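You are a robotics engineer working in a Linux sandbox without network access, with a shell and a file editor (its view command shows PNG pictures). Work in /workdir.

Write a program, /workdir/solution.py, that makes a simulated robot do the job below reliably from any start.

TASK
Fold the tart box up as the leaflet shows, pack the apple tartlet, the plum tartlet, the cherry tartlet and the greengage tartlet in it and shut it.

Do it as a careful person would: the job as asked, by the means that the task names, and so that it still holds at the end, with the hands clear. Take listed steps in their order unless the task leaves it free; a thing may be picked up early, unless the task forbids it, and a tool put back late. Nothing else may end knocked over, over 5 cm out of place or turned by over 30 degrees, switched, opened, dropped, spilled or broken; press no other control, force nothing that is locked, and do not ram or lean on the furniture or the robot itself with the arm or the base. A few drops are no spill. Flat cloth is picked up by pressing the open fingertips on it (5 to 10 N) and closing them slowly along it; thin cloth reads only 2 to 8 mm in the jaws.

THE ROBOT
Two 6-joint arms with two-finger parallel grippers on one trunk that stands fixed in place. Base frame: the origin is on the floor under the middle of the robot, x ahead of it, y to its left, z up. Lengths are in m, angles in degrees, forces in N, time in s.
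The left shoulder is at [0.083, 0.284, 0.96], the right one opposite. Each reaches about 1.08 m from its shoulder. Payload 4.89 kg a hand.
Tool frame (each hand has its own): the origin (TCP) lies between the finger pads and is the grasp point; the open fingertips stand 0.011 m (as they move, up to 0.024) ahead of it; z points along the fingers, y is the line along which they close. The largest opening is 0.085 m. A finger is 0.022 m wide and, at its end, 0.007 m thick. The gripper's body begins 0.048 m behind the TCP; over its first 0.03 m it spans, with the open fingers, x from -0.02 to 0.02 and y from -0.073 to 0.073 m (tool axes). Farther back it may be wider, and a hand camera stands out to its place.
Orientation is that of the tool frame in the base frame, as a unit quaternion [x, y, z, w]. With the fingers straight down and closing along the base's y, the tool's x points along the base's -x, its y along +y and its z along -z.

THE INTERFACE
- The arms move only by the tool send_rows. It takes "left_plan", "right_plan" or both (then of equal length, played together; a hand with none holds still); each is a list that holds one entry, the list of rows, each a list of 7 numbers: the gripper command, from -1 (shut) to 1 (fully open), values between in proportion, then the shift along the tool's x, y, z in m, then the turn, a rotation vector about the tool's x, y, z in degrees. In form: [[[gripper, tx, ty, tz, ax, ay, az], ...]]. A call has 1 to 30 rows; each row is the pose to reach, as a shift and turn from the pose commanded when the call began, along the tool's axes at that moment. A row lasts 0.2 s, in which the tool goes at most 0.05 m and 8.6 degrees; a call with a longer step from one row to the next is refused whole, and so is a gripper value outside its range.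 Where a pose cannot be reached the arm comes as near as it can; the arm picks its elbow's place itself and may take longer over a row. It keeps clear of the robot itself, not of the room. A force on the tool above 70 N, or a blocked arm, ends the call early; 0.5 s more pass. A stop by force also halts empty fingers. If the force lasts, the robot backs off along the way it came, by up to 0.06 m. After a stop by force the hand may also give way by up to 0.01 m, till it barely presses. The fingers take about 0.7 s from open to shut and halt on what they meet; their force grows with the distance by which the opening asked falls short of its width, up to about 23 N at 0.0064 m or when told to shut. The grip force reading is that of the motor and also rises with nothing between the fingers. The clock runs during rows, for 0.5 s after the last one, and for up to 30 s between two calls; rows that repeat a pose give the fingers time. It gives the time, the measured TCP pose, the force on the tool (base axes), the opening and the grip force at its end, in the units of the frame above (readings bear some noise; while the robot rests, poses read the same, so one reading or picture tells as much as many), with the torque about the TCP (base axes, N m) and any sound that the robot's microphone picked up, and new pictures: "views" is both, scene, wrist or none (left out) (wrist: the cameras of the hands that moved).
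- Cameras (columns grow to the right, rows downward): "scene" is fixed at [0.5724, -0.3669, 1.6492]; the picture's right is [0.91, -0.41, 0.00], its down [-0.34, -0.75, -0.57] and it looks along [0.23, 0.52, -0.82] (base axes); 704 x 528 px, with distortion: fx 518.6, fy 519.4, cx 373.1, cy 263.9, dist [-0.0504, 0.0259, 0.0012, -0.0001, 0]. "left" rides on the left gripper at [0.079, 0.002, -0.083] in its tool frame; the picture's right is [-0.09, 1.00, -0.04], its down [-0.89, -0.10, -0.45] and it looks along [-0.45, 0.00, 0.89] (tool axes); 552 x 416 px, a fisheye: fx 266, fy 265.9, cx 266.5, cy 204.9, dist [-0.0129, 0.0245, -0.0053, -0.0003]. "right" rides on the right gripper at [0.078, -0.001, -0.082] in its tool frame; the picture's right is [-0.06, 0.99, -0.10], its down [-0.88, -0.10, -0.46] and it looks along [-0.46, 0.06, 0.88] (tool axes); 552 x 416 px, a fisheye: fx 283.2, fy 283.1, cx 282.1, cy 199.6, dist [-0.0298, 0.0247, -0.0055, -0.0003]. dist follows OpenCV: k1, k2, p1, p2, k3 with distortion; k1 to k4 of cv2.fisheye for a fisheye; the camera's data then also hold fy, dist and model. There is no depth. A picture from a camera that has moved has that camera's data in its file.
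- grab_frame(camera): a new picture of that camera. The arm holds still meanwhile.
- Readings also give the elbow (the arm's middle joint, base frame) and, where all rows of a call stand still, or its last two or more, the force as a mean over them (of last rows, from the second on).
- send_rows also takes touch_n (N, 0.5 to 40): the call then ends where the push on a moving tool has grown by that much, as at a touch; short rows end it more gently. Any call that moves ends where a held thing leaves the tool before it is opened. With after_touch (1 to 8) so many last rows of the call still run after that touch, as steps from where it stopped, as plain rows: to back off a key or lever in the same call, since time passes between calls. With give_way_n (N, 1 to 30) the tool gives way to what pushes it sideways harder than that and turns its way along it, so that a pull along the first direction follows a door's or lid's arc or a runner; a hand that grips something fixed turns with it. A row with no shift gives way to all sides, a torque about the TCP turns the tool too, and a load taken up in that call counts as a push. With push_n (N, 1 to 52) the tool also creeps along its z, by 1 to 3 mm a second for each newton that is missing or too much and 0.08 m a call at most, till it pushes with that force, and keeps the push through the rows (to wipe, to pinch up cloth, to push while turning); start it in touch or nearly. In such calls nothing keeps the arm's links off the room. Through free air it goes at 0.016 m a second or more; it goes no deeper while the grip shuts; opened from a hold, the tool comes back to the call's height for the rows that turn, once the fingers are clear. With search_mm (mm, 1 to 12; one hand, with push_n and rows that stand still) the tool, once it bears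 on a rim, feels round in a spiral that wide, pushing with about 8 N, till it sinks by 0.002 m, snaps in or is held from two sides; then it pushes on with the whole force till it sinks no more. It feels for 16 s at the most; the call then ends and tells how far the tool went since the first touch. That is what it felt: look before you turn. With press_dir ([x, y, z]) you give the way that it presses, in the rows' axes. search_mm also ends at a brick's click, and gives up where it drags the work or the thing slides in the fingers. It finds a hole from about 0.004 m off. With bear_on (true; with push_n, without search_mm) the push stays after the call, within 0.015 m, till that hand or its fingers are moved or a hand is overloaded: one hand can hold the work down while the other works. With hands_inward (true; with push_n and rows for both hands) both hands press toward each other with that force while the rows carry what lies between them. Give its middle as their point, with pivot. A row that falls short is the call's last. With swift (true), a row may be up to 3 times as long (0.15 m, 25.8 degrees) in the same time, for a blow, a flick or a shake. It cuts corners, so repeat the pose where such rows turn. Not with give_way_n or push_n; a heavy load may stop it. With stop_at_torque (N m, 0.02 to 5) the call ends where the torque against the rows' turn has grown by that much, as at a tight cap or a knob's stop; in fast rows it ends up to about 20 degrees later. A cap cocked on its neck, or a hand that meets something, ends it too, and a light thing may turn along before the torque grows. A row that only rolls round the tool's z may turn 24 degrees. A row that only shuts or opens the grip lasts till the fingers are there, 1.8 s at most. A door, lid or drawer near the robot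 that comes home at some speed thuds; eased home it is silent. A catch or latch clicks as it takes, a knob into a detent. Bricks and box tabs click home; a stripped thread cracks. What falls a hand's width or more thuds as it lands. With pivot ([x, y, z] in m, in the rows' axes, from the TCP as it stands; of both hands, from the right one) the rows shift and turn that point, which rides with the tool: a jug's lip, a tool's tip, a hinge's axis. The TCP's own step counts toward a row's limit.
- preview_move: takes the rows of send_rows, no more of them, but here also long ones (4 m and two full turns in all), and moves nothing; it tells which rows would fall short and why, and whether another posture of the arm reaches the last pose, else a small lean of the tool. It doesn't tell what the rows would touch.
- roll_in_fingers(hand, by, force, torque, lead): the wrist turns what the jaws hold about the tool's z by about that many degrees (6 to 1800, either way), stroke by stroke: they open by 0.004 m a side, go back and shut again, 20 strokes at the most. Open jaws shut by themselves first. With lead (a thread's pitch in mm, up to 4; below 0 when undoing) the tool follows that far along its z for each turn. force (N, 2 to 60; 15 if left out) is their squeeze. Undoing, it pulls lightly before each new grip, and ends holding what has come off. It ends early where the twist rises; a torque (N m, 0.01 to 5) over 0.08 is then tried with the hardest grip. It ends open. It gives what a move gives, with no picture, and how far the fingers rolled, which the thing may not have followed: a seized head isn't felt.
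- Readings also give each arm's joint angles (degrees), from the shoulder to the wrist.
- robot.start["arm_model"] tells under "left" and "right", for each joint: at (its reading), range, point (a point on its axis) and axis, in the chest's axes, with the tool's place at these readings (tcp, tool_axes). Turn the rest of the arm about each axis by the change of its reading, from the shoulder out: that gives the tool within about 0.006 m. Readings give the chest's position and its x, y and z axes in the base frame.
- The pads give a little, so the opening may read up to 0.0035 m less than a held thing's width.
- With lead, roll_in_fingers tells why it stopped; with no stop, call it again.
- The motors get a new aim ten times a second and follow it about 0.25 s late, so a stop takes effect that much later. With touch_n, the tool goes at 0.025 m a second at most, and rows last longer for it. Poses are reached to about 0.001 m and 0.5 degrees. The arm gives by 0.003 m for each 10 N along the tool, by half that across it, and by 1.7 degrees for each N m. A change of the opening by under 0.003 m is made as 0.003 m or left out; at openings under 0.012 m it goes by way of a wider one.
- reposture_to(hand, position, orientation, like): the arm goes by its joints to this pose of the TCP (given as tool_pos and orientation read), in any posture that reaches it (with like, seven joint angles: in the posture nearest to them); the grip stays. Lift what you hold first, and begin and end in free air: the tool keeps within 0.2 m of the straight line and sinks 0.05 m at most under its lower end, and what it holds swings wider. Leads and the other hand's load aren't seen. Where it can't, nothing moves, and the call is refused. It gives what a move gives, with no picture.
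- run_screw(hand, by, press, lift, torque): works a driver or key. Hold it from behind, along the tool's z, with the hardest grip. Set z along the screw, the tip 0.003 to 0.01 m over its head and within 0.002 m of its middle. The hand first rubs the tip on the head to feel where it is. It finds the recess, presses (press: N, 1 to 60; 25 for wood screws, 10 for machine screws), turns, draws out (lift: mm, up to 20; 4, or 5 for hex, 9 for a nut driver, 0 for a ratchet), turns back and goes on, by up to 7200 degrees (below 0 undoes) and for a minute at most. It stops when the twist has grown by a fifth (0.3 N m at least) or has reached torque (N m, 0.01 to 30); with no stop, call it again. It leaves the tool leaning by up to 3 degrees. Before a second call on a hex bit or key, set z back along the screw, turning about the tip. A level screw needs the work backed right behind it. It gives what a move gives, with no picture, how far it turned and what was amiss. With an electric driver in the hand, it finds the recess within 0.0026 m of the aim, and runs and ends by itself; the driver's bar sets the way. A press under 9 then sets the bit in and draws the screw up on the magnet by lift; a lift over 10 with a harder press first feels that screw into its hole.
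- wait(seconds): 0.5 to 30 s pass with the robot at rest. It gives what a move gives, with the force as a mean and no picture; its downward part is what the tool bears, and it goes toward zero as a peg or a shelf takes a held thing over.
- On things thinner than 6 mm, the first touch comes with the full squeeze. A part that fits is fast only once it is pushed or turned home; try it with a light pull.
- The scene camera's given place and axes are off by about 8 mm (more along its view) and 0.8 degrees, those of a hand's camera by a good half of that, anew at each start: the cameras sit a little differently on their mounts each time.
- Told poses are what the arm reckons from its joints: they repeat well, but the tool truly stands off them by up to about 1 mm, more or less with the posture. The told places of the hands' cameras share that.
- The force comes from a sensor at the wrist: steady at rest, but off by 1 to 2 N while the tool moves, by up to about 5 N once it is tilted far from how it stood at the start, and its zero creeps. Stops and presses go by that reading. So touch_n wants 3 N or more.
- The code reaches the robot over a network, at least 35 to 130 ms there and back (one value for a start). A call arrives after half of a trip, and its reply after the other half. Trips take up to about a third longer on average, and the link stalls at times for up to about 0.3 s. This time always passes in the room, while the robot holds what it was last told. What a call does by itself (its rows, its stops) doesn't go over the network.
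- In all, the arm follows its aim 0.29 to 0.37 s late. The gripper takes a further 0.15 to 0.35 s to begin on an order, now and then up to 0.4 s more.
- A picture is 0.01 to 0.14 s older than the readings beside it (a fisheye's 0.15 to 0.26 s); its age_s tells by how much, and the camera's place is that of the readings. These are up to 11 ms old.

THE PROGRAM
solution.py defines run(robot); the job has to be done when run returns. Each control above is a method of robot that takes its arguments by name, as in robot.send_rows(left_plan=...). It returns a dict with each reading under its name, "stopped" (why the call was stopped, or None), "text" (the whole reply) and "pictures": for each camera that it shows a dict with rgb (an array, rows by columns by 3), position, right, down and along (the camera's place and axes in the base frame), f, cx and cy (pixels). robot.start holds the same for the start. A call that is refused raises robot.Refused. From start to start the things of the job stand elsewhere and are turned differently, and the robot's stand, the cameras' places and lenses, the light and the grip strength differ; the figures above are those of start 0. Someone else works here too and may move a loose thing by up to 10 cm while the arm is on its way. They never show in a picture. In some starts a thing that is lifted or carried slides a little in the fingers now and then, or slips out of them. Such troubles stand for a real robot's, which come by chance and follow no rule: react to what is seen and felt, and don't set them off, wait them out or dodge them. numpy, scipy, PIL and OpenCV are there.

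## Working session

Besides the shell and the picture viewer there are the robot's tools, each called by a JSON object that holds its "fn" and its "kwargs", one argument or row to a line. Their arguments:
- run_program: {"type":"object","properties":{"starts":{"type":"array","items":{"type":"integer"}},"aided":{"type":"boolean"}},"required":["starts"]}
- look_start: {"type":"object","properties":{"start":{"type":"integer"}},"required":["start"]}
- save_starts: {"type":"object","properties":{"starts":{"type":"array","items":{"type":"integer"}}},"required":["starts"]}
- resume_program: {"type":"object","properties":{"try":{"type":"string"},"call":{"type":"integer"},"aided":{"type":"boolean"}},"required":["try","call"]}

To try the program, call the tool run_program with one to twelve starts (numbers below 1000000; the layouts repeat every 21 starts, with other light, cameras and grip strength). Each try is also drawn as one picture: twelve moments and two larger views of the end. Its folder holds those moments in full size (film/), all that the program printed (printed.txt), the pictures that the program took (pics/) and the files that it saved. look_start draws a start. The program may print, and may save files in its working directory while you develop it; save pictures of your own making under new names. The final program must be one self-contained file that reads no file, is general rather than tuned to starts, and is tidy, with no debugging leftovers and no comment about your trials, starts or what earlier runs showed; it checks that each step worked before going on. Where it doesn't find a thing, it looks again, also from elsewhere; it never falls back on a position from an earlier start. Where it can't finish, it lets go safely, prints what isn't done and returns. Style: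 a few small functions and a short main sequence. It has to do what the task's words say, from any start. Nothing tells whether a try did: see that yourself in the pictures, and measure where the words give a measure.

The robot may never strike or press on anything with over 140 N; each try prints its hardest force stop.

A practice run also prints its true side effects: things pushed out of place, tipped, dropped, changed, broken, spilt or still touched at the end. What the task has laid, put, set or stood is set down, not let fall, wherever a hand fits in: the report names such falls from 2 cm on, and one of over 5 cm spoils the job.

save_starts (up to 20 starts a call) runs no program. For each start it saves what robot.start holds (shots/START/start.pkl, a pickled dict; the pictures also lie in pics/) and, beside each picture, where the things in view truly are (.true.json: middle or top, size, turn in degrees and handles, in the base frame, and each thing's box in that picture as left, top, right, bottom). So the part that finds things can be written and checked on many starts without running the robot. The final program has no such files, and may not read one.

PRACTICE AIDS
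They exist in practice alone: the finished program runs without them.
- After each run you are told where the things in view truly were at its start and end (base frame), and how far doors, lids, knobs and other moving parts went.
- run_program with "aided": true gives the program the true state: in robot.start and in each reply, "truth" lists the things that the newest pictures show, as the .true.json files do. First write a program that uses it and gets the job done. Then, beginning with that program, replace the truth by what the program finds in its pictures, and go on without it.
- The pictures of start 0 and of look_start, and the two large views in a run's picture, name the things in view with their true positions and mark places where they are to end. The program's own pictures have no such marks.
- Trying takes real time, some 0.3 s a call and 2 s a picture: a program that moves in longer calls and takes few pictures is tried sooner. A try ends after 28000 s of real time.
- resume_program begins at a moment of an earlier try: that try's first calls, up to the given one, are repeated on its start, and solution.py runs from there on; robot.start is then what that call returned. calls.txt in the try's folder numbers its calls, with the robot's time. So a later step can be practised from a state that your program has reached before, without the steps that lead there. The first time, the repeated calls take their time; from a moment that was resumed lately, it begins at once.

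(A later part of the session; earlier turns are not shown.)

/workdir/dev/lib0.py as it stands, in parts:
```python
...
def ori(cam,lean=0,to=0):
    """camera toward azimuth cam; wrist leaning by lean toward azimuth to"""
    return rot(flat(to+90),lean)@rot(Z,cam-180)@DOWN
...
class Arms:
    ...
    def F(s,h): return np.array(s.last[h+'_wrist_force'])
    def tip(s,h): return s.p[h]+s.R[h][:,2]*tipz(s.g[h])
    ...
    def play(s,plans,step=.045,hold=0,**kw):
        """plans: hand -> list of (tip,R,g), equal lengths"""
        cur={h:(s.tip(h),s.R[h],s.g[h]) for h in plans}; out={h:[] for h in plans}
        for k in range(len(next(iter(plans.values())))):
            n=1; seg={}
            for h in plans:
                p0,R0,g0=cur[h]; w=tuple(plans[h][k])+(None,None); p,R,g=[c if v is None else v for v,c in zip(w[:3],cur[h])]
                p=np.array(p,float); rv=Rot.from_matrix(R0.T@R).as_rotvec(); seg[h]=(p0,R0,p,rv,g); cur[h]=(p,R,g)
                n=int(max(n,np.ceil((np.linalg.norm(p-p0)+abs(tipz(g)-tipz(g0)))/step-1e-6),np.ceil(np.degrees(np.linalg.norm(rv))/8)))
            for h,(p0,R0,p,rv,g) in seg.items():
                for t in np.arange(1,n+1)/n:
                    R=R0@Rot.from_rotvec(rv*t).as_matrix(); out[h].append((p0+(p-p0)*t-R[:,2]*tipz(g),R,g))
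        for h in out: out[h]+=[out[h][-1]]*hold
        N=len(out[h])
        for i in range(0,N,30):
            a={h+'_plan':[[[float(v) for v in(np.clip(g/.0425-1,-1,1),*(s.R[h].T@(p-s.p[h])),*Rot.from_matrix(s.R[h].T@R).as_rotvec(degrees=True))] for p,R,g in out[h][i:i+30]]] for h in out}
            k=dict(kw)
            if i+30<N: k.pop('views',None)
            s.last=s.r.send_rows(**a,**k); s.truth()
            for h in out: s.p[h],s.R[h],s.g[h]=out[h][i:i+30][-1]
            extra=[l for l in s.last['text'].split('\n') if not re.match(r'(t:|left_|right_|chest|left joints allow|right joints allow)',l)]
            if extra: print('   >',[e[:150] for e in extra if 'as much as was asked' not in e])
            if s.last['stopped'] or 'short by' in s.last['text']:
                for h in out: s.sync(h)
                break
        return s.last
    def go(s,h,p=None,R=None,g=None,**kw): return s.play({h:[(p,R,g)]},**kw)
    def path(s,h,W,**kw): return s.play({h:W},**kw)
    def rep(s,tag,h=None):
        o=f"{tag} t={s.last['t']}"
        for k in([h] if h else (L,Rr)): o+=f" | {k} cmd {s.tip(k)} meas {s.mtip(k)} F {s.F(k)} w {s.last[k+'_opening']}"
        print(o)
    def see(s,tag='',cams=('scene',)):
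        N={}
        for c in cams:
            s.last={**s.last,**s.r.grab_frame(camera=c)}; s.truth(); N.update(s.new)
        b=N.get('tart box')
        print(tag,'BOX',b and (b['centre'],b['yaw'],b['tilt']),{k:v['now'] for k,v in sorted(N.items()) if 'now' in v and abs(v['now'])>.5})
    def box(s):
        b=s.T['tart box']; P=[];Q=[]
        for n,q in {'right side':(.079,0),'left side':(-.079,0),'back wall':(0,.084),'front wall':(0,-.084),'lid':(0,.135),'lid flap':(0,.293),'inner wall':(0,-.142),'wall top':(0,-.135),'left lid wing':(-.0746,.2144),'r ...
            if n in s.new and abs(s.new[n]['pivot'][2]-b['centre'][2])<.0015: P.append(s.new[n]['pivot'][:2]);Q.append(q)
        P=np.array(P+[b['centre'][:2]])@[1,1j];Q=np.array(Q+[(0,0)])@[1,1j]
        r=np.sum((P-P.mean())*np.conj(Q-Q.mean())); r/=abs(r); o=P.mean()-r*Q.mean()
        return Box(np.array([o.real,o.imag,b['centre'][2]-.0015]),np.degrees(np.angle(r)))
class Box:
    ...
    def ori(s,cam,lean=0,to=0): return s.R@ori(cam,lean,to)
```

View /workdir/pics/a.png

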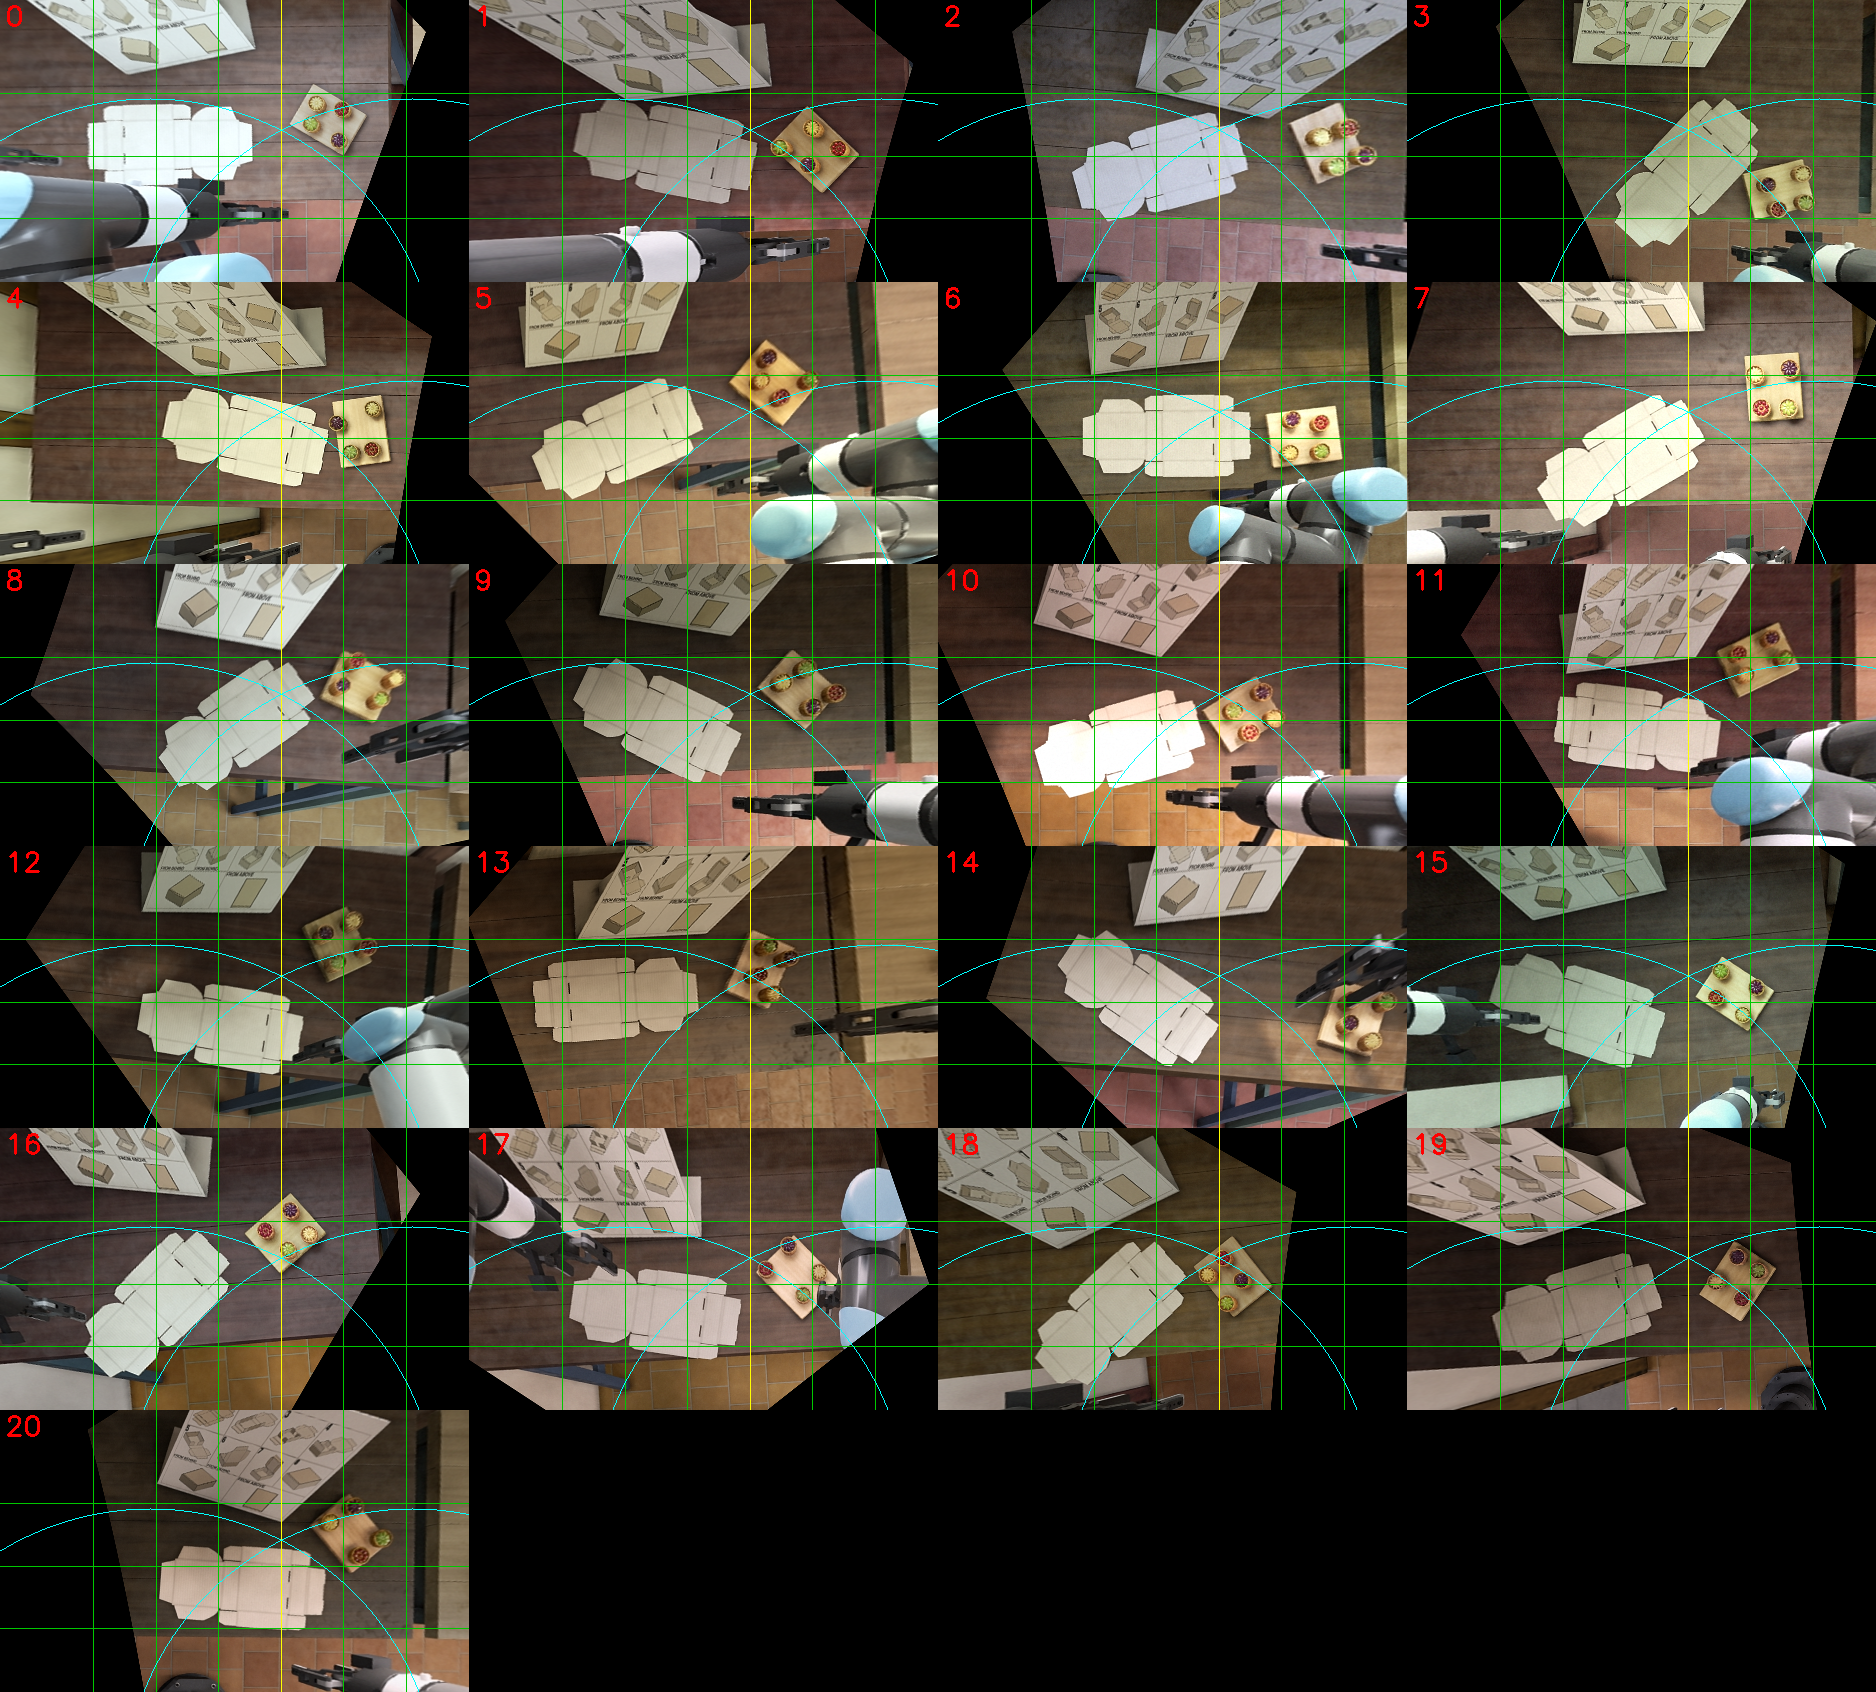

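```bash
cd /workdir; cat > dev/e4.py <<'E'
def run(robot):
    A=Arms(robot); B=A.box(); H,Wk=L,Rr
    A.go(H,B(0,60,30),B.ori(180),.085)
    A.go(H,B(0,60,0),step=.01,hold=2); A.rep('press',H)
    B2=Box(np.array([.655,.0,B.o[2]]),0)
    A.go(H,B2(0,60,0),B2.ori(180),step=.01,hold=2); A.rep('dragged',H); A.see()
    A.go(H,B2(0,60,40)); A.see('',('left',)); B=A.box(); print(B.o,B.yaw)
    A.go(H,B(0,110,20),B.ori(90,20,90)); A.go(H,B(0,110,-2),step=.005,hold=2); A.rep('hold',H)
    y=-50
    Rw=B.ori(180,60,180)
    e=lambda R:R[:,0]*.011
    A.go(Wk,B(-170,y,60),Rw,0)
    A.go(Wk,B(-150,y,-8)+e(Rw)); A.go(Wk,B(-120,y,-3)+e(Rw),hold=3); A.rep('under',Wk)
    def arc(a0,a1,r=41):
        W=[]
        for a in np.linspace(a0,a1,int(abs(a1-a0)/8)+2)[1:]:
            R=B.ori(180,np.clip(60-a*.6,10,60),180); t=np.radians(a)
            W.append((B(-79-r*np.cos(t)-1.5*np.sin(t),y,1.5+r*np.sin(t)-1.5*np.cos(t))+e(R),R))
        A.path(Wk,W,hold=3)
    a=0
    for b,back in((10,-3),(30,-3),(60,0),(90,0),(120,20),(150,40)):
        arc(a,b); A.rep(f'a{b}',Wk); A.see()
        arc(b,back); a=back; A.rep(f'back',Wk); A.see('released')
    A.last=robot.wait(seconds=20); A.see('later')
E
python3 - <<'E'
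s=open('/workdir/dev/lib0.py').read()
s+='''
import builtins
_LOG=open('log.txt','w')
def print(*a): builtins.print(*a,file=_LOG,flush=True)
'''
open('/workdir/dev/lib0.py','w').write(s)
E
cat > dev/out.sh <<'E'
#!/bin/bash
cd /workdir; for d in $(ls -d runs/* | tail -${1:-1}); do echo $d; cat $(find $d -name log.txt) | cut -c1-400; done; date
E
cat dev/lib0.py dev/e4.py > solution.py
```

```text
(no output)
```

{"fn": "run_program", "kwargs": {
  "starts": [20],
  "aided": true
}}

```text
start 20: the program ran to its end; ended at 76 s after 37 calls; force stops 6, the hardest at 311 N; side effects: tart box back is still touched; picture: runs/006_start20/film.png
truly, at the start (base frame, m): tart box middle [0.731, 0.065, 0.738], turned -4.0 degrees; apple tartlet middle [0.937, -0.122, 0.759], turned -64.0 degrees; tart box inside top [0.731, 0.067, 0.74], turned -4.0 degrees; plum tartlet middle [0.986, -0.196, 0.759], turned -150.0 degrees; cherry tartlet middle [0.833, -0.217, 0.759], turned 175.0 degrees; greengage tartlet middle [0.887, -0.286, 0.759], turned -118.0 degrees; tart box left back ear middle [0.634, 0.181, 0.738], turned to 0.0 degrees (shut 90.0, open 0.0); tart box left side middle [0.627, 0.072, 0.738], turned to -0.0 degrees (shut 90.0, open 0.0); tart box left lid wing middle [0.651, 0.289, 0.738], turned to 0.0 degrees (shut 90.0, open 0.0); tart box left front ear middle [0.619, -0.038, 0.738], turned to -0.0 degrees (shut 90.0, open 0.0); tart box back wall middle [0.738, 0.175, 0.738], turned to -0.0 degrees (shut 90.0, open 0.0); tart box lid middle [0.745, 0.279, 0.738], turned to 0.0 degrees (shut 90.0, open 0.0); tart box front wall middle [0.724, -0.044, 0.738], turned to -0.0 degrees (shut 90.0, open 0.0); pastry board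 middle [0.908, -0.204, 0.743], turned 130.0 degrees; tart box inner wall middle [0.72, -0.102, 0.738], turned to 0.0 degrees (shut 90.0, open 0.0); tart box wall top middle [0.722, -0.073, 0.738], turned to -0.0 degrees (shut 90.0, open 0.0)
truly, at the end (base frame, m): tart box middle [0.731, 0.065, 0.739], turned -4.0 degrees; apple tartlet middle [0.937, -0.122, 0.759], turned -64.0 degrees; tart box inside top [0.731, 0.067, 0.74], turned -4.0 degrees; plum tartlet middle [0.986, -0.196, 0.759], turned -150.0 degrees; cherry tartlet middle [0.833, -0.217, 0.759], turned 175.0 degrees; greengage tartlet middle [0.887, -0.286, 0.759], turned -118.0 degrees; tart box back wall middle [0.738, 0.175, 0.738], turned to -0.0 degrees (shut 90.0, open 0.0); tart box left side middle [0.626, 0.072, 0.739], turned to 0.0 degrees (shut 90.0, open 0.0); tart box left front ear middle [0.619, -0.038, 0.739], turned to 0.0 degrees (shut 90.0, open 0.0); tart box lid middle [0.745, 0.279, 0.738], turned to 0.0 degrees (shut 90.0, open 0.0); tart box left back ear middle [0.634, 0.181, 0.739], turned to 0.0 degrees (shut 90.0, open 0.0); tart box right back ear middle [0.842, 0.167, 0.739], turned to 0.0 degrees (shut 90.0, open 0.0); tart box left lid wing middle [0.651, 0.288, 0.739], turned to 0.0 degrees (shut 90.0, open 0.0); tart box right lid wing middle [0.839, 0.276, 0.739], turned to 0.0 degrees (shut 90.0, open 0.0); tart box front wall middle [0.724, -0.045, 0.738], turned to -0.0 degrees (shut 90.0, open 0.0); tart box right side middle [0.835, 0.058, 0.739], turned to 0.0 degrees (shut 90.0, open 0.0)
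truly, parts that move: tart box left back ear turns from 90 (shut) to 0 (open) degrees: 0 at the start, 0 to 0 on the way, 0 at the end; tart box left side turns from 90 (shut) to 0 (open) degrees: -0 at the start, -0 to -0 on the way, 0 at the end; tart box left lid wing turns from 90 (shut) to 0 (open) degrees: 0 at the start, 0 to 0 on the way, 0 at the end; tart box left front ear turns from 90 (shut) to 0 (open) degrees: -0 at the start, -0 to -0 on the way, 0 at the end; tart box back wall turns from 90 (shut) to 0 (open) degrees: -0 at the start, -0 to -0 on the way, -0 at the end; tart box lid turns from 90 (shut) to 0 (open) degrees: 0 at the start, 0 to 0.1 on the way, 0 at the end; tart box front wall turns from 90 (shut) to 0 (open) degrees: -0 at the start, -0 to -0 on the way, -0 at the end; tart box inner wall turns from 90 (shut) to 0 (open) degrees: 0 at the start, 0 to 0 on the way, -0 at the end
```

```bash
/workdir/dev/out.sh
```

```text
runs/006_start20
press t=3.8 | left cmd [0.7351 0.1249 0.7365] meas [0.7345 0.1247 0.7395] F [-2.   0.9  8.2] w 0.0856
dragged t=7.0 | left cmd [0.655  0.06   0.7365] meas [0.6568 0.0605 0.7393] F [3.  2.3 6. ] w 0.0856
 BOX ([0.731, 0.065, 0.738], -4.0, 0) {}
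 BOX ([0.731, 0.065, 0.739], -4.0, 0) {}
[0.7307 0.0649 0.7375] -3.767742884152668
hold t=13.3 | left cmd [0.738  0.1747 0.7355] meas [0.7377 0.1743 0.7427] F [-3.8 -0.6 14.2] w 0.0856
   > ['stops so far: 1, the hardest at 70 N', 'stopped in row 2 (right hand): the force on the tool passed its limit at 70 N (the readings are from after the stop); the commanded pose is now the me']
   > ['stops so far: 2, the hardest at 86 N', 'stopped in row 3 (right hand): the force on the tool passed its limit at 86 N (the readings are from after the stop); the commanded pose is now the me']
under t=19.3 | right cmd [0.5707 0.0285 0.7378] meas [0.5707 0.0285 0.7378] F [-5.3 -1.9  2.1] w 0.0
   > ['stops so far: 3, the hardest at 88 N', 'stopped in row 3 (right hand): the force on the tool passed its limit at 88 N (the readings are from after the stop); the commanded pose is now the me']
a10 t=20.5 | right cmd [0.5708 0.0298 0.7378] meas [0.5708 0.0298 0.7378] F [-7.2 -2.1  4.7] w 0.0
 BOX ([0.731, 0.065, 0.739], -4.0, 0) {}
   > ['stops so far: 4, the hardest at 95 N', 'stopped in row 3 (right hand): the force on the tool passed its limit at 95 N (the readings are from after the stop); the commanded pose is now the me']
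back t=21.5 | right cmd [0.5713 0.0303 0.738 ] meas [0.5713 0.0303 0.738 ] F [-8.6 -2.8  4.8] w 0.0
released BOX ([0.731, 0.065, 0.739], -4.0, 0) {}
   > ['stops so far: 5, the hardest at 95 N', 'stopped in row 3 (right hand): the force on the tool passed its limit at 88 N (the readings are from after the stop); the commanded pose is now the me']
a30 t=22.6 | right cmd [0.5717 0.0312 0.7392] meas [0.5717 0.0312 0.7392] F [-8.6 -2.2  6.2] w 0.0
 BOX ([0.731, 0.065, 0.738], -4.0, 0) {}
   > ['stops so far: 6, the hardest at 311 N', 'stopped in row 4 (right hand): the force on the tool passed its limit at 311 N (the readings are from after the stop); the commanded pose is now the m']
back t=24.0 | right cmd [0.6015 0.025  0.7456] meas [0.6015 0.025  0.7456] F [-1.1  0.6  3.4] w 0.0
released BOX ([0.731, 0.065, 0.739], -4.0, 0) {}
   > ['stops so far: 6, the hardest at 311 N']
a60 t=27.8 | right cmd [0.6168 0.0223 0.7693] meas [0.6138 0.0219 0.7683] F [-1.4 -0.3 -0.7] w 0.0
 BOX ([0.731, 0.065, 0.739], -4.0, 0) {}
   > ['stops so far: 6, the hardest at 311 N']
back t=30.7 | right cmd [0.6022 0.0233 0.728 ] meas [0.5967 0.0234 0.7464] F [-7.4 -6.  41.7] w 0.0
released BOX ([0.731, 0.065, 0.739], -4.0, 0) {}
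   > ['stops so far: 6, the hardest at 311 N']
a90 t=34.5 | right cmd [0.6363 0.021  0.7781] meas [0.6343 0.0211 0.7764] F [-0.8  0.3 -0.2] w 0.0
 BOX ([0.731, 0.065, 0.739], -4.0, 0) {}
   > ['stops so far: 6, the hardest at 311 N']
back t=38.2 | right cmd [0.6022 0.0233 0.728 ] meas [0.5965 0.0229 0.7466] F [-7.4 -5.9 40.9] w 0.0
released BOX ([0.731, 0.065, 0.739], -4.0, 0) {}
   > ['stops so far: 6, the hardest at 311 N']
a120 t=42.7 | right cmd [0.657  0.0197 0.7733] meas [0.6547 0.0193 0.7712] F [-0.7  0.1 -0.3] w 0.0
 BOX ([0.731, 0.065, 0.739], -4.0, 0) {}
   > ['stops so far: 6, the hardest at 311 N']
back t=46.6 | right cmd [0.6023 0.0233 0.7434] meas [0.5989 0.0231 0.7452] F [-2.1 -0.4  3.8] w 0.0
released BOX ([0.731, 0.065, 0.739], -4.0, 0) {}
   > ['stops so far: 6, the hardest at 311 N']
a150 t=51.5 | right cmd [0.6725 0.0186 0.7589] meas [0.6699 0.0184 0.7558] F [-0.6  0.1  0.3] w 0.0
 BOX ([0.731, 0.065, 0.739], -4.0, 0) {}
   > ['stops so far: 6, the hardest at 311 N']
back t=55.7 | right cmd [0.6074 0.0229 0.7577] meas [0.6042 0.0228 0.7568] F [-1.3 -0.9 -0.4] w 0.0
released BOX ([0.731, 0.065, 0.739], -4.0, 0) {}
later BOX ([0.731, 0.065, 0.739], -4.0, 0) {}
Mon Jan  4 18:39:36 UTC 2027
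```

```bash
cd /workdir; python3 - <<'E'
s=open('/workdir/dev/lib0.py').read()
s=s.replace("            if s.last['stopped'] or 'short by'","            if 'passed its limit' in s.last['text']: raise RuntimeError('force stop')\n            if s.last['stopped'] or 'short by'")
open('/workdir/dev/lib0.py','w').write(s)
E
cat > dev/e5.py <<'E'
def run(robot):
    A=Arms(robot); B=A.box(); H,Wk=Rr,L
    y=20
    A.play({H:[(B(-20,-50,60),B.ori(270,20,-90),.085)],Wk:[(B(150,y,60),B.ori(90),0)]})
    A.go(H,B(-20,-50,10)); A.go(H,B(-20,-50,-5),step=.003,hold=2); A.rep('hold',H)
    for name,R,off,pre in(('back',B.ori(90),7,4),('xface',B.ori(0),11,4),('xface',B.ori(0),11,7)):
        A.go(Wk,B(150,y,20),R); A.go(Wk,B(150,y,3));A.go(Wk,B(150,y,0.3),hold=2); A.rep('table',Wk)
        r=51-pre
        A.go(Wk,B(79+off+r,y,.3),step=.003,hold=2); A.rep(name,Wk)
        a0=0
        for a in(3,6,10,20,30,45):
            W=[(B((79+off+r*np.cos(t)),y,.3+r*np.sin(t)),) for t in np.radians(np.linspace(a0,a,4)[1:])]
            A.path(Wk,W,hold=2); A.rep(f'a{a}',Wk); A.see(); a0=a
            if a>5 and A.T['right side']['now']<2: break
        A.go(Wk,A.tip(Wk)+B.R@[.02,0,.02],hold=2); A.see('released')
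        if A.T['right side']['now']>5: break
E
cat dev/lib0.py dev/e5.py > solution.py
```

```text
(no output)
```

{"fn": "run_program", "kwargs": {
  "starts": [20],
  "aided": true
}}

```text
start 20: the program ran to its end; ended at 53 s after 47 calls; force stops 0; side effects: tart box is still touched; picture: runs/007_start20/film.png
truly, at the start (base frame, m): tart box middle [0.731, 0.065, 0.738], turned -4.0 degrees; apple tartlet middle [0.937, -0.122, 0.759], turned -64.0 degrees; tart box inside top [0.731, 0.067, 0.74], turned -4.0 degrees; plum tartlet middle [0.986, -0.196, 0.759], turned -150.0 degrees; cherry tartlet middle [0.833, -0.217, 0.759], turned 175.0 degrees; greengage tartlet middle [0.887, -0.286, 0.759], turned -118.0 degrees; tart box left back ear middle [0.634, 0.181, 0.738], turned to 0.0 degrees (shut 90.0, open 0.0); tart box left side middle [0.627, 0.072, 0.738], turned to -0.0 degrees (shut 90.0, open 0.0); tart box left lid wing middle [0.651, 0.289, 0.738], turned to 0.0 degrees (shut 90.0, open 0.0); tart box left front ear middle [0.619, -0.038, 0.738], turned to -0.0 degrees (shut 90.0, open 0.0); tart box back wall middle [0.738, 0.175, 0.738], turned to -0.0 degrees (shut 90.0, open 0.0); tart box lid middle [0.745, 0.279, 0.738], turned to 0.0 degrees (shut 90.0, open 0.0); tart box front wall middle [0.724, -0.044, 0.738], turned to -0.0 degrees (shut 90.0, open 0.0); pastry board middle [0.908, -0.204, 0.743], turned 130.0 degrees; tart box inner wall middle [0.72, -0.102, 0.738], turned to 0.0 degrees (shut 90.0, open 0.0); tart box wall top middle [0.722, -0.073, 0.738], turned to -0.0 degrees (shut 90.0, open 0.0)
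truly, at the end (base frame, m): tart box middle [0.729, 0.066, 0.738], turned -3.0 degrees; apple tartlet middle [0.937, -0.122, 0.759], turned -64.0 degrees; tart box inside top [0.729, 0.068, 0.74], turned -3.0 degrees; cherry tartlet middle [0.833, -0.217, 0.759], turned 175.0 degrees; greengage tartlet middle [0.887, -0.286, 0.759], turned -118.0 degrees; tart box front wall middle [0.724, -0.044, 0.738], turned to 0.0 degrees (shut 90.0, open 0.0); tart box right side middle [0.833, 0.061, 0.746], turned to 17.2 degrees (shut 90.0, open 0.0); tart box wall top middle [0.722, -0.072, 0.739], turned to -0.0 degrees (shut 90.0, open 0.0); tart box left side middle [0.625, 0.071, 0.739], turned to 0.0 degrees (shut 90.0, open 0.0); tart box left front ear middle [0.62, -0.039, 0.739], turned to 0.0 degrees (shut 90.0, open 0.0); tart box inner wall middle [0.721, -0.101, 0.739], turned to -0.0 degrees (shut 90.0, open 0.0); tart box right back ear middle [0.838, 0.17, 0.746], turned to -0.0 degrees (shut 90.0, open 0.0); tart box right front ear middle [0.827, -0.049, 0.746], turned to -0.0 degrees (shut 90.0, open 0.0); tart box back wall middle [0.735, 0.176, 0.738], turned to 0.0 degrees (shut 90.0, open 0.0); tart box left back ear middle [0.63, 0.18, 0.739], turned to 0.0 degrees (shut 90.0, open 0.0); tart box right lid wing middle [0.834, 0.279, 0.739], turned to 0.0 degrees (shut 90.0, open 0.0)
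truly, parts that move: tart box left back ear turns from 90 (shut) to 0 (open) degrees: 0 at the start, 0 to 0 on the way, 0 at the end; tart box left side turns from 90 (shut) to 0 (open) degrees: -0 at the start, -0 to -0 on the way, 0 at the end; tart box left lid wing turns from 90 (shut) to 0 (open) degrees: 0 at the start, 0 to 0 on the way, 0 at the end; tart box left front ear turns from 90 (shut) to 0 (open) degrees: -0 at the start, -0 to -0 on the way, 0 at the end; tart box back wall turns from 90 (shut) to 0 (open) degrees: -0 at the start, -0 to -0 on the way, 0 at the end; tart box lid turns from 90 (shut) to 0 (open) degrees: 0 at the start, 0 to 0 on the way, 0 at the end; tart box front wall turns from 90 (shut) to 0 (open) degrees: -0 at the start, -0 to -0 on the way, 0 at the end; tart box inner wall turns from 90 (shut) to 0 (open) degrees: 0 at the start, 0 to 0 on the way, -0 at the end
```

```bash
/workdir/dev/out.sh
```

```text
runs/007_start20
hold t=7.1 | right cmd [0.7078 0.0165 0.7315] meas [0.7084 0.016  0.7431] F [-4.9 -1.5 21.7] w 0.0856
table t=10.4 | left cmd [0.8821 0.075  0.7368] meas [0.8813 0.0751 0.7374] F [-0.2  0.1  0.1] w 0.0
back t=12.7 | left cmd [0.8651 0.0762 0.7368] meas [0.8672 0.0758 0.7384] F [ 7.5  0.2 -0.5] w 0.0
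a3 t=14.4 | left cmd [0.865  0.0762 0.7393] meas [0.8669 0.0759 0.7399] F [ 7.3  1.1 -1.5] w 0.0
 BOX ([0.731, 0.065, 0.738], -4.0, 0) {'right side': 3.1}
a6 t=16.1 | left cmd [0.8648 0.0762 0.7417] meas [0.8667 0.076  0.7425] F [ 7.4  0.6 -1.6] w 0.0
 BOX ([0.731, 0.065, 0.738], -4.0, 0) {'right side': 6.1}
a10 t=17.8 | left cmd [0.8644 0.0762 0.745 ] meas [0.8663 0.0762 0.7452] F [ 7.   0.6 -2.6] w 0.0
 BOX ([0.731, 0.065, 0.738], -4.0, 0) {'right side': 9.2}
a20 t=19.6 | left cmd [0.8623 0.0763 0.7529] meas [0.8615 0.0761 0.7529] F [ 0.3 -0.1 -0.1] w 0.0
 BOX ([0.731, 0.065, 0.738], -4.0, 0) {}
released BOX ([0.731, 0.066, 0.738], -4.0, 0) {}
table t=27.1 | left cmd [0.8821 0.075  0.7368] meas [0.8819 0.0751 0.7373] F [ 0.2  0.  -0.1] w 0.0
xface t=29.1 | left cmd [0.8691 0.0759 0.7368] meas [0.8722 0.0756 0.7378] F [ 7.9 -1.4 -0.9] w 0.0
a3 t=30.8 | left cmd [0.869  0.0759 0.7393] meas [0.8722 0.0759 0.7393] F [ 7.3  1.  -1.7] w 0.0
 BOX ([0.731, 0.066, 0.738], -3.0, 0) {'right side': 2.8}
a6 t=32.5 | left cmd [0.8688 0.0759 0.7417] meas [0.8718 0.0757 0.7423] F [ 7.   0.3 -1.4] w 0.0
 BOX ([0.731, 0.066, 0.738], -3.0, 0) {'right side': 5.8}
a10 t=34.2 | left cmd [0.8684 0.0759 0.745 ] meas [0.8685 0.0758 0.7451] F [ 0.   0.5 -0.4] w 0.0
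 BOX ([0.731, 0.066, 0.738], -3.0, 0) {}
released BOX ([0.731, 0.066, 0.738], -3.0, 0) {}
table t=38.7 | left cmd [0.8821 0.075  0.7368] meas [0.8823 0.0752 0.737 ] F [ 0.   0.1 -0.1] w 0.0
xface t=40.9 | left cmd [0.8661 0.0761 0.7368] meas [0.8715 0.0764 0.739 ] F [14.2  0.   0. ] w 0.0
a3 t=42.6 | left cmd [0.866  0.0761 0.7391] meas [0.8711 0.0766 0.7409] F [14.7  0.7 -0.9] w 0.0
 BOX ([0.73, 0.066, 0.738], -3.0, 0) {'right side': 4.8}
a6 t=44.3 | left cmd [0.8658 0.0761 0.7414] meas [0.8708 0.0769 0.7426] F [12.2  0.3 -1.7] w 0.0
 BOX ([0.73, 0.066, 0.738], -3.0, 0) {'right side': 6.8}
a10 t=46.0 | left cmd [0.8654 0.0761 0.7444] meas [0.8703 0.0772 0.7454] F [14.3  0.4 -1.2] w 0.0
 BOX ([0.73, 0.066, 0.738], -3.0, 0) {'right side': 10.0}
a20 t=47.8 | left cmd [0.8634 0.0763 0.7518] meas [0.8681 0.0775 0.753 ] F [13.8  0.8 -0.9] w 0.0
 BOX ([0.729, 0.066, 0.738], -3.0, 0) {'right side': 18.7}
a30 t=49.5 | left cmd [0.8602 0.0765 0.7588] meas [0.8647 0.0776 0.7611] F [13.1  1.6  0.9] w 0.0
 BOX ([0.729, 0.066, 0.738], -3.0, 0) {'right side': 28.6}
a45 t=51.2 | left cmd [0.8532 0.0769 0.7679] meas [0.8576 0.078  0.7719] F [11.6  1.4  3.5] w 0.0
 BOX ([0.729, 0.066, 0.738], -3.0, 0) {'right side': 43.4}
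released BOX ([0.729, 0.066, 0.738], -3.0, 0) {'right side': 17.2}
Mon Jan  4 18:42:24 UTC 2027
```

```bash
cd /workdir; cat > dev/e6.py <<'E'
def run(robot):
    A=Arms(robot); A.see('',('scene',)); B=A.box(); B.o[2]=.7365; H,Wk=Rr,L
    print(B.o,B.yaw); A.rep('start')
    y=20
    def at(a):
        t=np.radians(a); r=51 if a<80 else 40
        ex,ez=79+51*np.cos(t)+1.5*np.sin(t),1.5+51*np.sin(t)-1.5*np.cos(t)
        if a<=90: return B(ex+11,y,max(ez-10,2))
        return B(79+41*np.cos(t)+1.5*np.sin(t)+11,y,1.5+41*np.sin(t)-1.5*np.cos(t))
    A.go(Wk,at(17)+B.R@[.02,0,0]); A.go(Wk,at(17)-B.R@[.004,0,0],step=.004)
    def arc(a0,a1,pre=0):
        A.path(Wk,[(at(a)-B.R@[pre*np.clip((70-a)/30,0,1),0,0],) for a in np.linspace(a0,a1,int(abs(a1-a0)/8)+2)[1:]],hold=3)
    a=17
    for b,w in((70,0),(90,0),(90,20),(90,0),(110,0),(120,0),(130,0),(130,20)):
        arc(a,b,.004 if a==17 else 0); A.rep(f'a{b}',Wk); A.see()
        if w: A.last=robot.wait(seconds=w); A.rep('held',Wk)
        a=b-42; arc(b,a,-.005); A.see('released')
    A.last=robot.wait(seconds=30); A.see('later')
E
cat dev/lib0.py dev/e6.py > solution.py
```

```text
(no output)
```

{"fn": "resume_program", "kwargs": {
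  "try": "007_start20",
  "call": 47,
  "aided": true
}}

```text
start 20: the program ran to its end; ended at 169 s after 39 calls; force stops 0; side effects: tart box is still touched; tart box right side is still touched; picture: runs/008_start20/film.png
truly, at the start (base frame, m): tart box middle [0.731, 0.065, 0.738], turned -4.0 degrees; apple tartlet middle [0.937, -0.122, 0.759], turned -64.0 degrees; tart box inside top [0.731, 0.067, 0.74], turned -4.0 degrees; plum tartlet middle [0.986, -0.196, 0.759], turned -150.0 degrees; cherry tartlet middle [0.833, -0.217, 0.759], turned 175.0 degrees; greengage tartlet middle [0.887, -0.286, 0.759], turned -118.0 degrees; tart box left back ear middle [0.634, 0.181, 0.738], turned to 0.0 degrees (shut 90.0, open 0.0); tart box left side middle [0.627, 0.072, 0.738], turned to -0.0 degrees (shut 90.0, open 0.0); tart box left lid wing middle [0.651, 0.289, 0.738], turned to 0.0 degrees (shut 90.0, open 0.0); tart box left front ear middle [0.619, -0.038, 0.738], turned to -0.0 degrees (shut 90.0, open 0.0); tart box back wall middle [0.738, 0.175, 0.738], turned to -0.0 degrees (shut 90.0, open 0.0); tart box lid middle [0.745, 0.279, 0.738], turned to 0.0 degrees (shut 90.0, open 0.0); tart box front wall middle [0.724, -0.044, 0.738], turned to -0.0 degrees (shut 90.0, open 0.0); pastry board middle [0.908, -0.204, 0.743], turned 130.0 degrees; tart box inner wall middle [0.72, -0.102, 0.738], turned to 0.0 degrees (shut 90.0, open 0.0); tart box wall top middle [0.722, -0.073, 0.738], turned to -0.0 degrees (shut 90.0, open 0.0)
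truly, at the end (base frame, m): tart box middle [0.73, 0.066, 0.738], turned -3.0 degrees; apple tartlet middle [0.937, -0.122, 0.759], turned -64.0 degrees; tart box inside top [0.73, 0.068, 0.74], turned -3.0 degrees; plum tartlet middle [0.986, -0.196, 0.759], turned -150.0 degrees; cherry tartlet middle [0.833, -0.217, 0.759], turned 175.0 degrees; greengage tartlet middle [0.887, -0.286, 0.759], turned -118.0 degrees; tart box right side middle [0.81, 0.062, 0.764], turned to 88.2 degrees (shut 90.0, open 0.0); tart box front wall middle [0.724, -0.044, 0.738], turned to 0.0 degrees (shut 90.0, open 0.0); tart box wall top middle [0.723, -0.072, 0.739], turned to -0.0 degrees (shut 90.0, open 0.0); tart box right back ear middle [0.815, 0.171, 0.764], turned to -0.0 degrees (shut 90.0, open 0.0); tart box left side middle [0.625, 0.071, 0.738], turned to 0.0 degrees (shut 90.0, open 0.0); tart box left front ear middle [0.62, -0.038, 0.738], turned to 0.0 degrees (shut 90.0, open 0.0); tart box right front ear middle [0.804, -0.048, 0.764], turned to -0.0 degrees (shut 90.0, open 0.0); tart box inner wall middle [0.721, -0.101, 0.739], turned to -0.0 degrees (shut 90.0, open 0.0); tart box back wall middle [0.736, 0.176, 0.738], turned to 0.0 degrees (shut 90.0, open 0.0); tart box left back ear middle [0.631, 0.181, 0.739], turned to 0.0 degrees (shut 90.0, open 0.0)
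truly, parts that move: tart box left back ear turns from 90 (shut) to 0 (open) degrees: 0 at the start, 0 to 0 on the way, 0 at the end; tart box left side turns from 90 (shut) to 0 (open) degrees: -0 at the start, -0 to -0 on the way, 0 at the end; tart box left lid wing turns from 90 (shut) to 0 (open) degrees: 0 at the start, 0 to 0 on the way, 0 at the end; tart box left front ear turns from 90 (shut) to 0 (open) degrees: -0 at the start, -0 to -0 on the way, 0 at the end; tart box back wall turns from 90 (shut) to 0 (open) degrees: -0 at the start, -0 to -0 on the way, 0 at the end; tart box lid turns from 90 (shut) to 0 (open) degrees: 0 at the start, 0 to 0 on the way, 0 at the end; tart box front wall turns from 90 (shut) to 0 (open) degrees: -0 at the start, -0 to -0 on the way, 0 at the end; tart box inner wall turns from 90 (shut) to 0 (open) degrees: 0 at the start, 0 to 0 on the way, -0 at the end
```

```bash
/workdir/dev/out.sh
```

```text
runs/008_start20
 BOX ([0.729, 0.066, 0.738], -3.0, 0) {'right side': 17.2}
[0.7293 0.066  0.7365] -2.879392813729274
start t=52.6 | left cmd [0.8729 0.0755 0.7872] meas [0.8729 0.0755 0.7872] F [-0.3  0.6  0. ] w 0.0 | right cmd [0.7081 0.0163 0.7432] meas [0.7081 0.0163 0.7432] F [-3.   0.3 21.7] w 0.0856
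a70 t=58.3 | left cmd [0.839  0.0805 0.7754] meas [0.8403 0.0804 0.776 ] F [ 2.8  0.5 -1.5] w 0.0
 BOX ([0.729, 0.066, 0.738], -3.0, 0) {'right side': 68.1}
released BOX ([0.729, 0.066, 0.738], -3.0, 0) {'right side': 32.9}
a90 t=63.7 | left cmd [0.8217 0.0813 0.779 ] meas [0.8226 0.0815 0.78  ] F [ 3.3  1.1 -0.4] w 0.0
 BOX ([0.729, 0.066, 0.738], -3.0, 0) {'right side': 88.9}
released BOX ([0.73, 0.066, 0.738], -3.0, 0) {'right side': 44.6}
a90 t=68.8 | left cmd [0.8217 0.0813 0.779 ] meas [0.8223 0.0814 0.7798] F [ 3.  -0.6  0.6] w 0.0
 BOX ([0.73, 0.066, 0.738], -3.0, 0) {'right side': 89.3}
held t=89.4 | left cmd [0.8217 0.0813 0.779 ] meas [0.8222 0.0814 0.7798] F [ 2.8 -0.6  0.6] w 0.0
released BOX ([0.73, 0.066, 0.738], -3.0, 0) {'right side': 51.8}
a90 t=94.4 | left cmd [0.8217 0.0813 0.779 ] meas [0.8223 0.0813 0.7798] F [ 2.8 -0.2  0.3] w 0.0
 BOX ([0.73, 0.066, 0.738], -3.0, 0) {'right side': 89.2}
released BOX ([0.73, 0.066, 0.738], -3.0, 0) {'right side': 51.8}
a110 t=99.9 | left cmd [0.8076 0.082  0.777 ] meas [0.8088 0.0821 0.778 ] F [ 3.7  1.  -1.3] w 0.0
 BOX ([0.73, 0.066, 0.738], -3.0, 0) {'right side': 108.3}
released BOX ([0.73, 0.066, 0.738], -3.0, 0) {'right side': 67.3}
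a120 t=105.1 | left cmd [0.801  0.0824 0.7743] meas [0.8021 0.0822 0.7756] F [ 3.4 -0.1  0. ] w 0.0
 BOX ([0.73, 0.066, 0.738], -3.0, 0) {'right side': 117.6}
released BOX ([0.73, 0.066, 0.738], -3.0, 0) {'right side': 78.0}
a130 t=110.4 | left cmd [0.795  0.0827 0.7704] meas [0.7964 0.0826 0.7719] F [2.8 0.1 1.1] w 0.0
 BOX ([0.73, 0.066, 0.738], -3.0, 0) {'right side': 127.4}
released BOX ([0.73, 0.066, 0.738], -3.0, 0) {'right side': 88.2}
a130 t=115.4 | left cmd [0.795  0.0827 0.7704] meas [0.796  0.0828 0.7716] F [2.5 0.2 1.6] w 0.0
 BOX ([0.73, 0.066, 0.738], -3.0, 0) {'right side': 128.4}
held t=136.0 | left cmd [0.795  0.0827 0.7704] meas [0.7961 0.0828 0.7716] F [2.6 0.4 1.6] w 0.0
released BOX ([0.73, 0.066, 0.738], -3.0, 0) {'right side': 88.1}
later BOX ([0.73, 0.066, 0.738], -3.0, 0) {'right side': 88.2}
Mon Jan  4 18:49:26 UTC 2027
```

```bash
cd /workdir; tail -1 runs/008_start20/calls.txt; cat > dev/e6.py <<'E'
def run(robot):
    A=Arms(robot); A.see('',('scene',)); B=A.box(); B.o[2]=.7365; H,Wk=Rr,L
    y=30
    def at(a):
        t=np.radians(a)
        ex,ez=79+51*np.cos(t)+1.5*np.sin(t),1.5+51*np.sin(t)-1.5*np.cos(t)
        if a<=90: return B(ex+11,y,max(ez-10,2))
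        return B(79+41*np.cos(t)+1.5*np.sin(t)+11,y,1.5+41*np.sin(t)-1.5*np.cos(t))
    A.go(H,B(-20,-50,20)); A.go(H,B(-40,-50,20)); A.go(H,B(-40,-50,-5),step=.005)
    A.go(Wk,at(17)+B.R@[.02,0,0]); A.go(Wk,at(17)-B.R@[.004,0,0],step=.004)
    def arc(a0,a1,pre=0):
        A.path(Wk,[(at(a)-B.R@[pre*np.clip((70-a)/30,0,1),0,0],) for a in np.linspace(a0,a1,int(abs(a1-a0)/8)+2)[1:]],hold=3)
    a=17
    for b,w in((110,0),(130,0),(130,5),(130,20),(150,0),(150,5),(150,20),(165,0),(165,5),(165,20),(175,5)):
        arc(a,b,.004 if a==17 else 0); print(b,A.F(Wk)); A.see()
        if w: A.last=robot.wait(seconds=w); print('held',w,A.F(Wk))
        a=45; arc(b,a,-.005); A.see('released')
    A.last=robot.wait(seconds=30); A.see('later')
E
cat dev/lib0.py dev/e6.py > solution.py
```

```text
86 169.2 s grab_frame
```

{"fn": "resume_program", "kwargs": {
  "try": "007_start20",
  "call": 47,
  "aided": true
}}

```text
start 20: the program ran to its end; ended at 264 s after 59 calls; force stops 0; side effects: tart box is still touched; tart box left side is still touched; picture: runs/009_start20/film.png
truly, at the start (base frame, m): tart box middle [0.731, 0.065, 0.738], turned -4.0 degrees; apple tartlet middle [0.937, -0.122, 0.759], turned -64.0 degrees; tart box inside top [0.731, 0.067, 0.74], turned -4.0 degrees; plum tartlet middle [0.986, -0.196, 0.759], turned -150.0 degrees; cherry tartlet middle [0.833, -0.217, 0.759], turned 175.0 degrees; greengage tartlet middle [0.887, -0.286, 0.759], turned -118.0 degrees; tart box left back ear middle [0.634, 0.181, 0.738], turned to 0.0 degrees (shut 90.0, open 0.0); tart box left side middle [0.627, 0.072, 0.738], turned to -0.0 degrees (shut 90.0, open 0.0); tart box left lid wing middle [0.651, 0.289, 0.738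], turned to 0.0 degrees (shut 90.0, open 0.0); tart box left front ear middle [0.619, -0.038, 0.738], turned to -0.0 degrees (shut 90.0, open 0.0); tart box back wall middle [0.738, 0.175, 0.738], turned to -0.0 degrees (shut 90.0, open 0.0); tart box lid middle [0.745, 0.279, 0.738], turned to 0.0 degrees (shut 90.0, open 0.0); tart box front wall middle [0.724, -0.044, 0.738], turned to -0.0 degrees (shut 90.0, open 0.0); pastry board middle [0.908, -0.204, 0.743], turned 130.0 degrees; tart box inner wall middle [0.72, -0.102, 0.738], turned to 0.0 degrees (shut 90.0, open 0.0); tart box wall top middle [0.722, -0.073, 0.738], turned to -0.0 degrees (shut 90.0, open 0.0)
truly, at the end (base frame, m): tart box middle [0.73, 0.067, 0.738], turned -3.0 degrees; apple tartlet middle [0.937, -0.122, 0.759], turned -64.0 degrees; tart box inside top [0.73, 0.068, 0.74], turned -3.0 degrees; cherry tartlet middle [0.833, -0.217, 0.759], turned 175.0 degrees; greengage tartlet middle [0.887, -0.286, 0.759], turned -118.0 degrees; tart box right side middle [0.807, 0.063, 0.764], turned to 95.9 degrees (shut 90.0, open 0.0); tart box front wall middle [0.726, -0.043, 0.738], turned to 0.0 degrees (shut 90.0, open 0.0); tart box right back ear middle [0.831, 0.164, 0.766], turned to -43.7 degrees (shut 90.0, open 0.0); tart box left side middle [0.626, 0.071, 0.738], turned to -0.0 degrees (shut 90.0, open 0.0); tart box left front ear middle [0.621, -0.038, 0.739], turned to 0.0 degrees (shut 90.0, open 0.0); tart box wall top middle [0.724, -0.072, 0.739], turned to -0.0 degrees (shut 90.0, open 0.0); tart box inner wall middle [0.723, -0.1, 0.739], turned to -0.0 degrees (shut 90.0, open 0.0); tart box right front ear middle [0.822, -0.039, 0.766], turned to -43.7 degrees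 (shut 90.0, open 0.0); tart box back wall middle [0.735, 0.176, 0.738], turned to 0.0 degrees (shut 90.0, open 0.0); tart box left back ear middle [0.631, 0.181, 0.739], turned to 0.0 degrees (shut 90.0, open 0.0); tart box right lid wing middle [0.834, 0.28, 0.739], turned to -0.0 degrees (shut 90.0, open 0.0)
truly, parts that move: tart box left back ear turns from 90 (shut) to 0 (open) degrees: 0 at the start, 0 to 0 on the way, 0 at the end; tart box left side turns from 90 (shut) to 0 (open) degrees: -0 at the start, -0 to -0 on the way, -0 at the end; tart box left lid wing turns from 90 (shut) to 0 (open) degrees: 0 at the start, 0 to 0 on the way, 0 at the end; tart box left front ear turns from 90 (shut) to 0 (open) degrees: -0 at the start, -0 to -0 on the way, 0 at the end; tart box back wall turns from 90 (shut) to 0 (open) degrees: -0 at the start, -0 to -0 on the way, 0 at the end; tart box lid turns from 90 (shut) to 0 (open) degrees: 0 at the start, 0 to 0 on the way, -0 at the end; tart box front wall turns from 90 (shut) to 0 (open) degrees: -0 at the start, -0 to -0 on the way, 0 at the end; tart box inner wall turns from 90 (shut) to 0 (open) degrees: 0 at the start, 0 to 0 on the way, -0 at the end
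```

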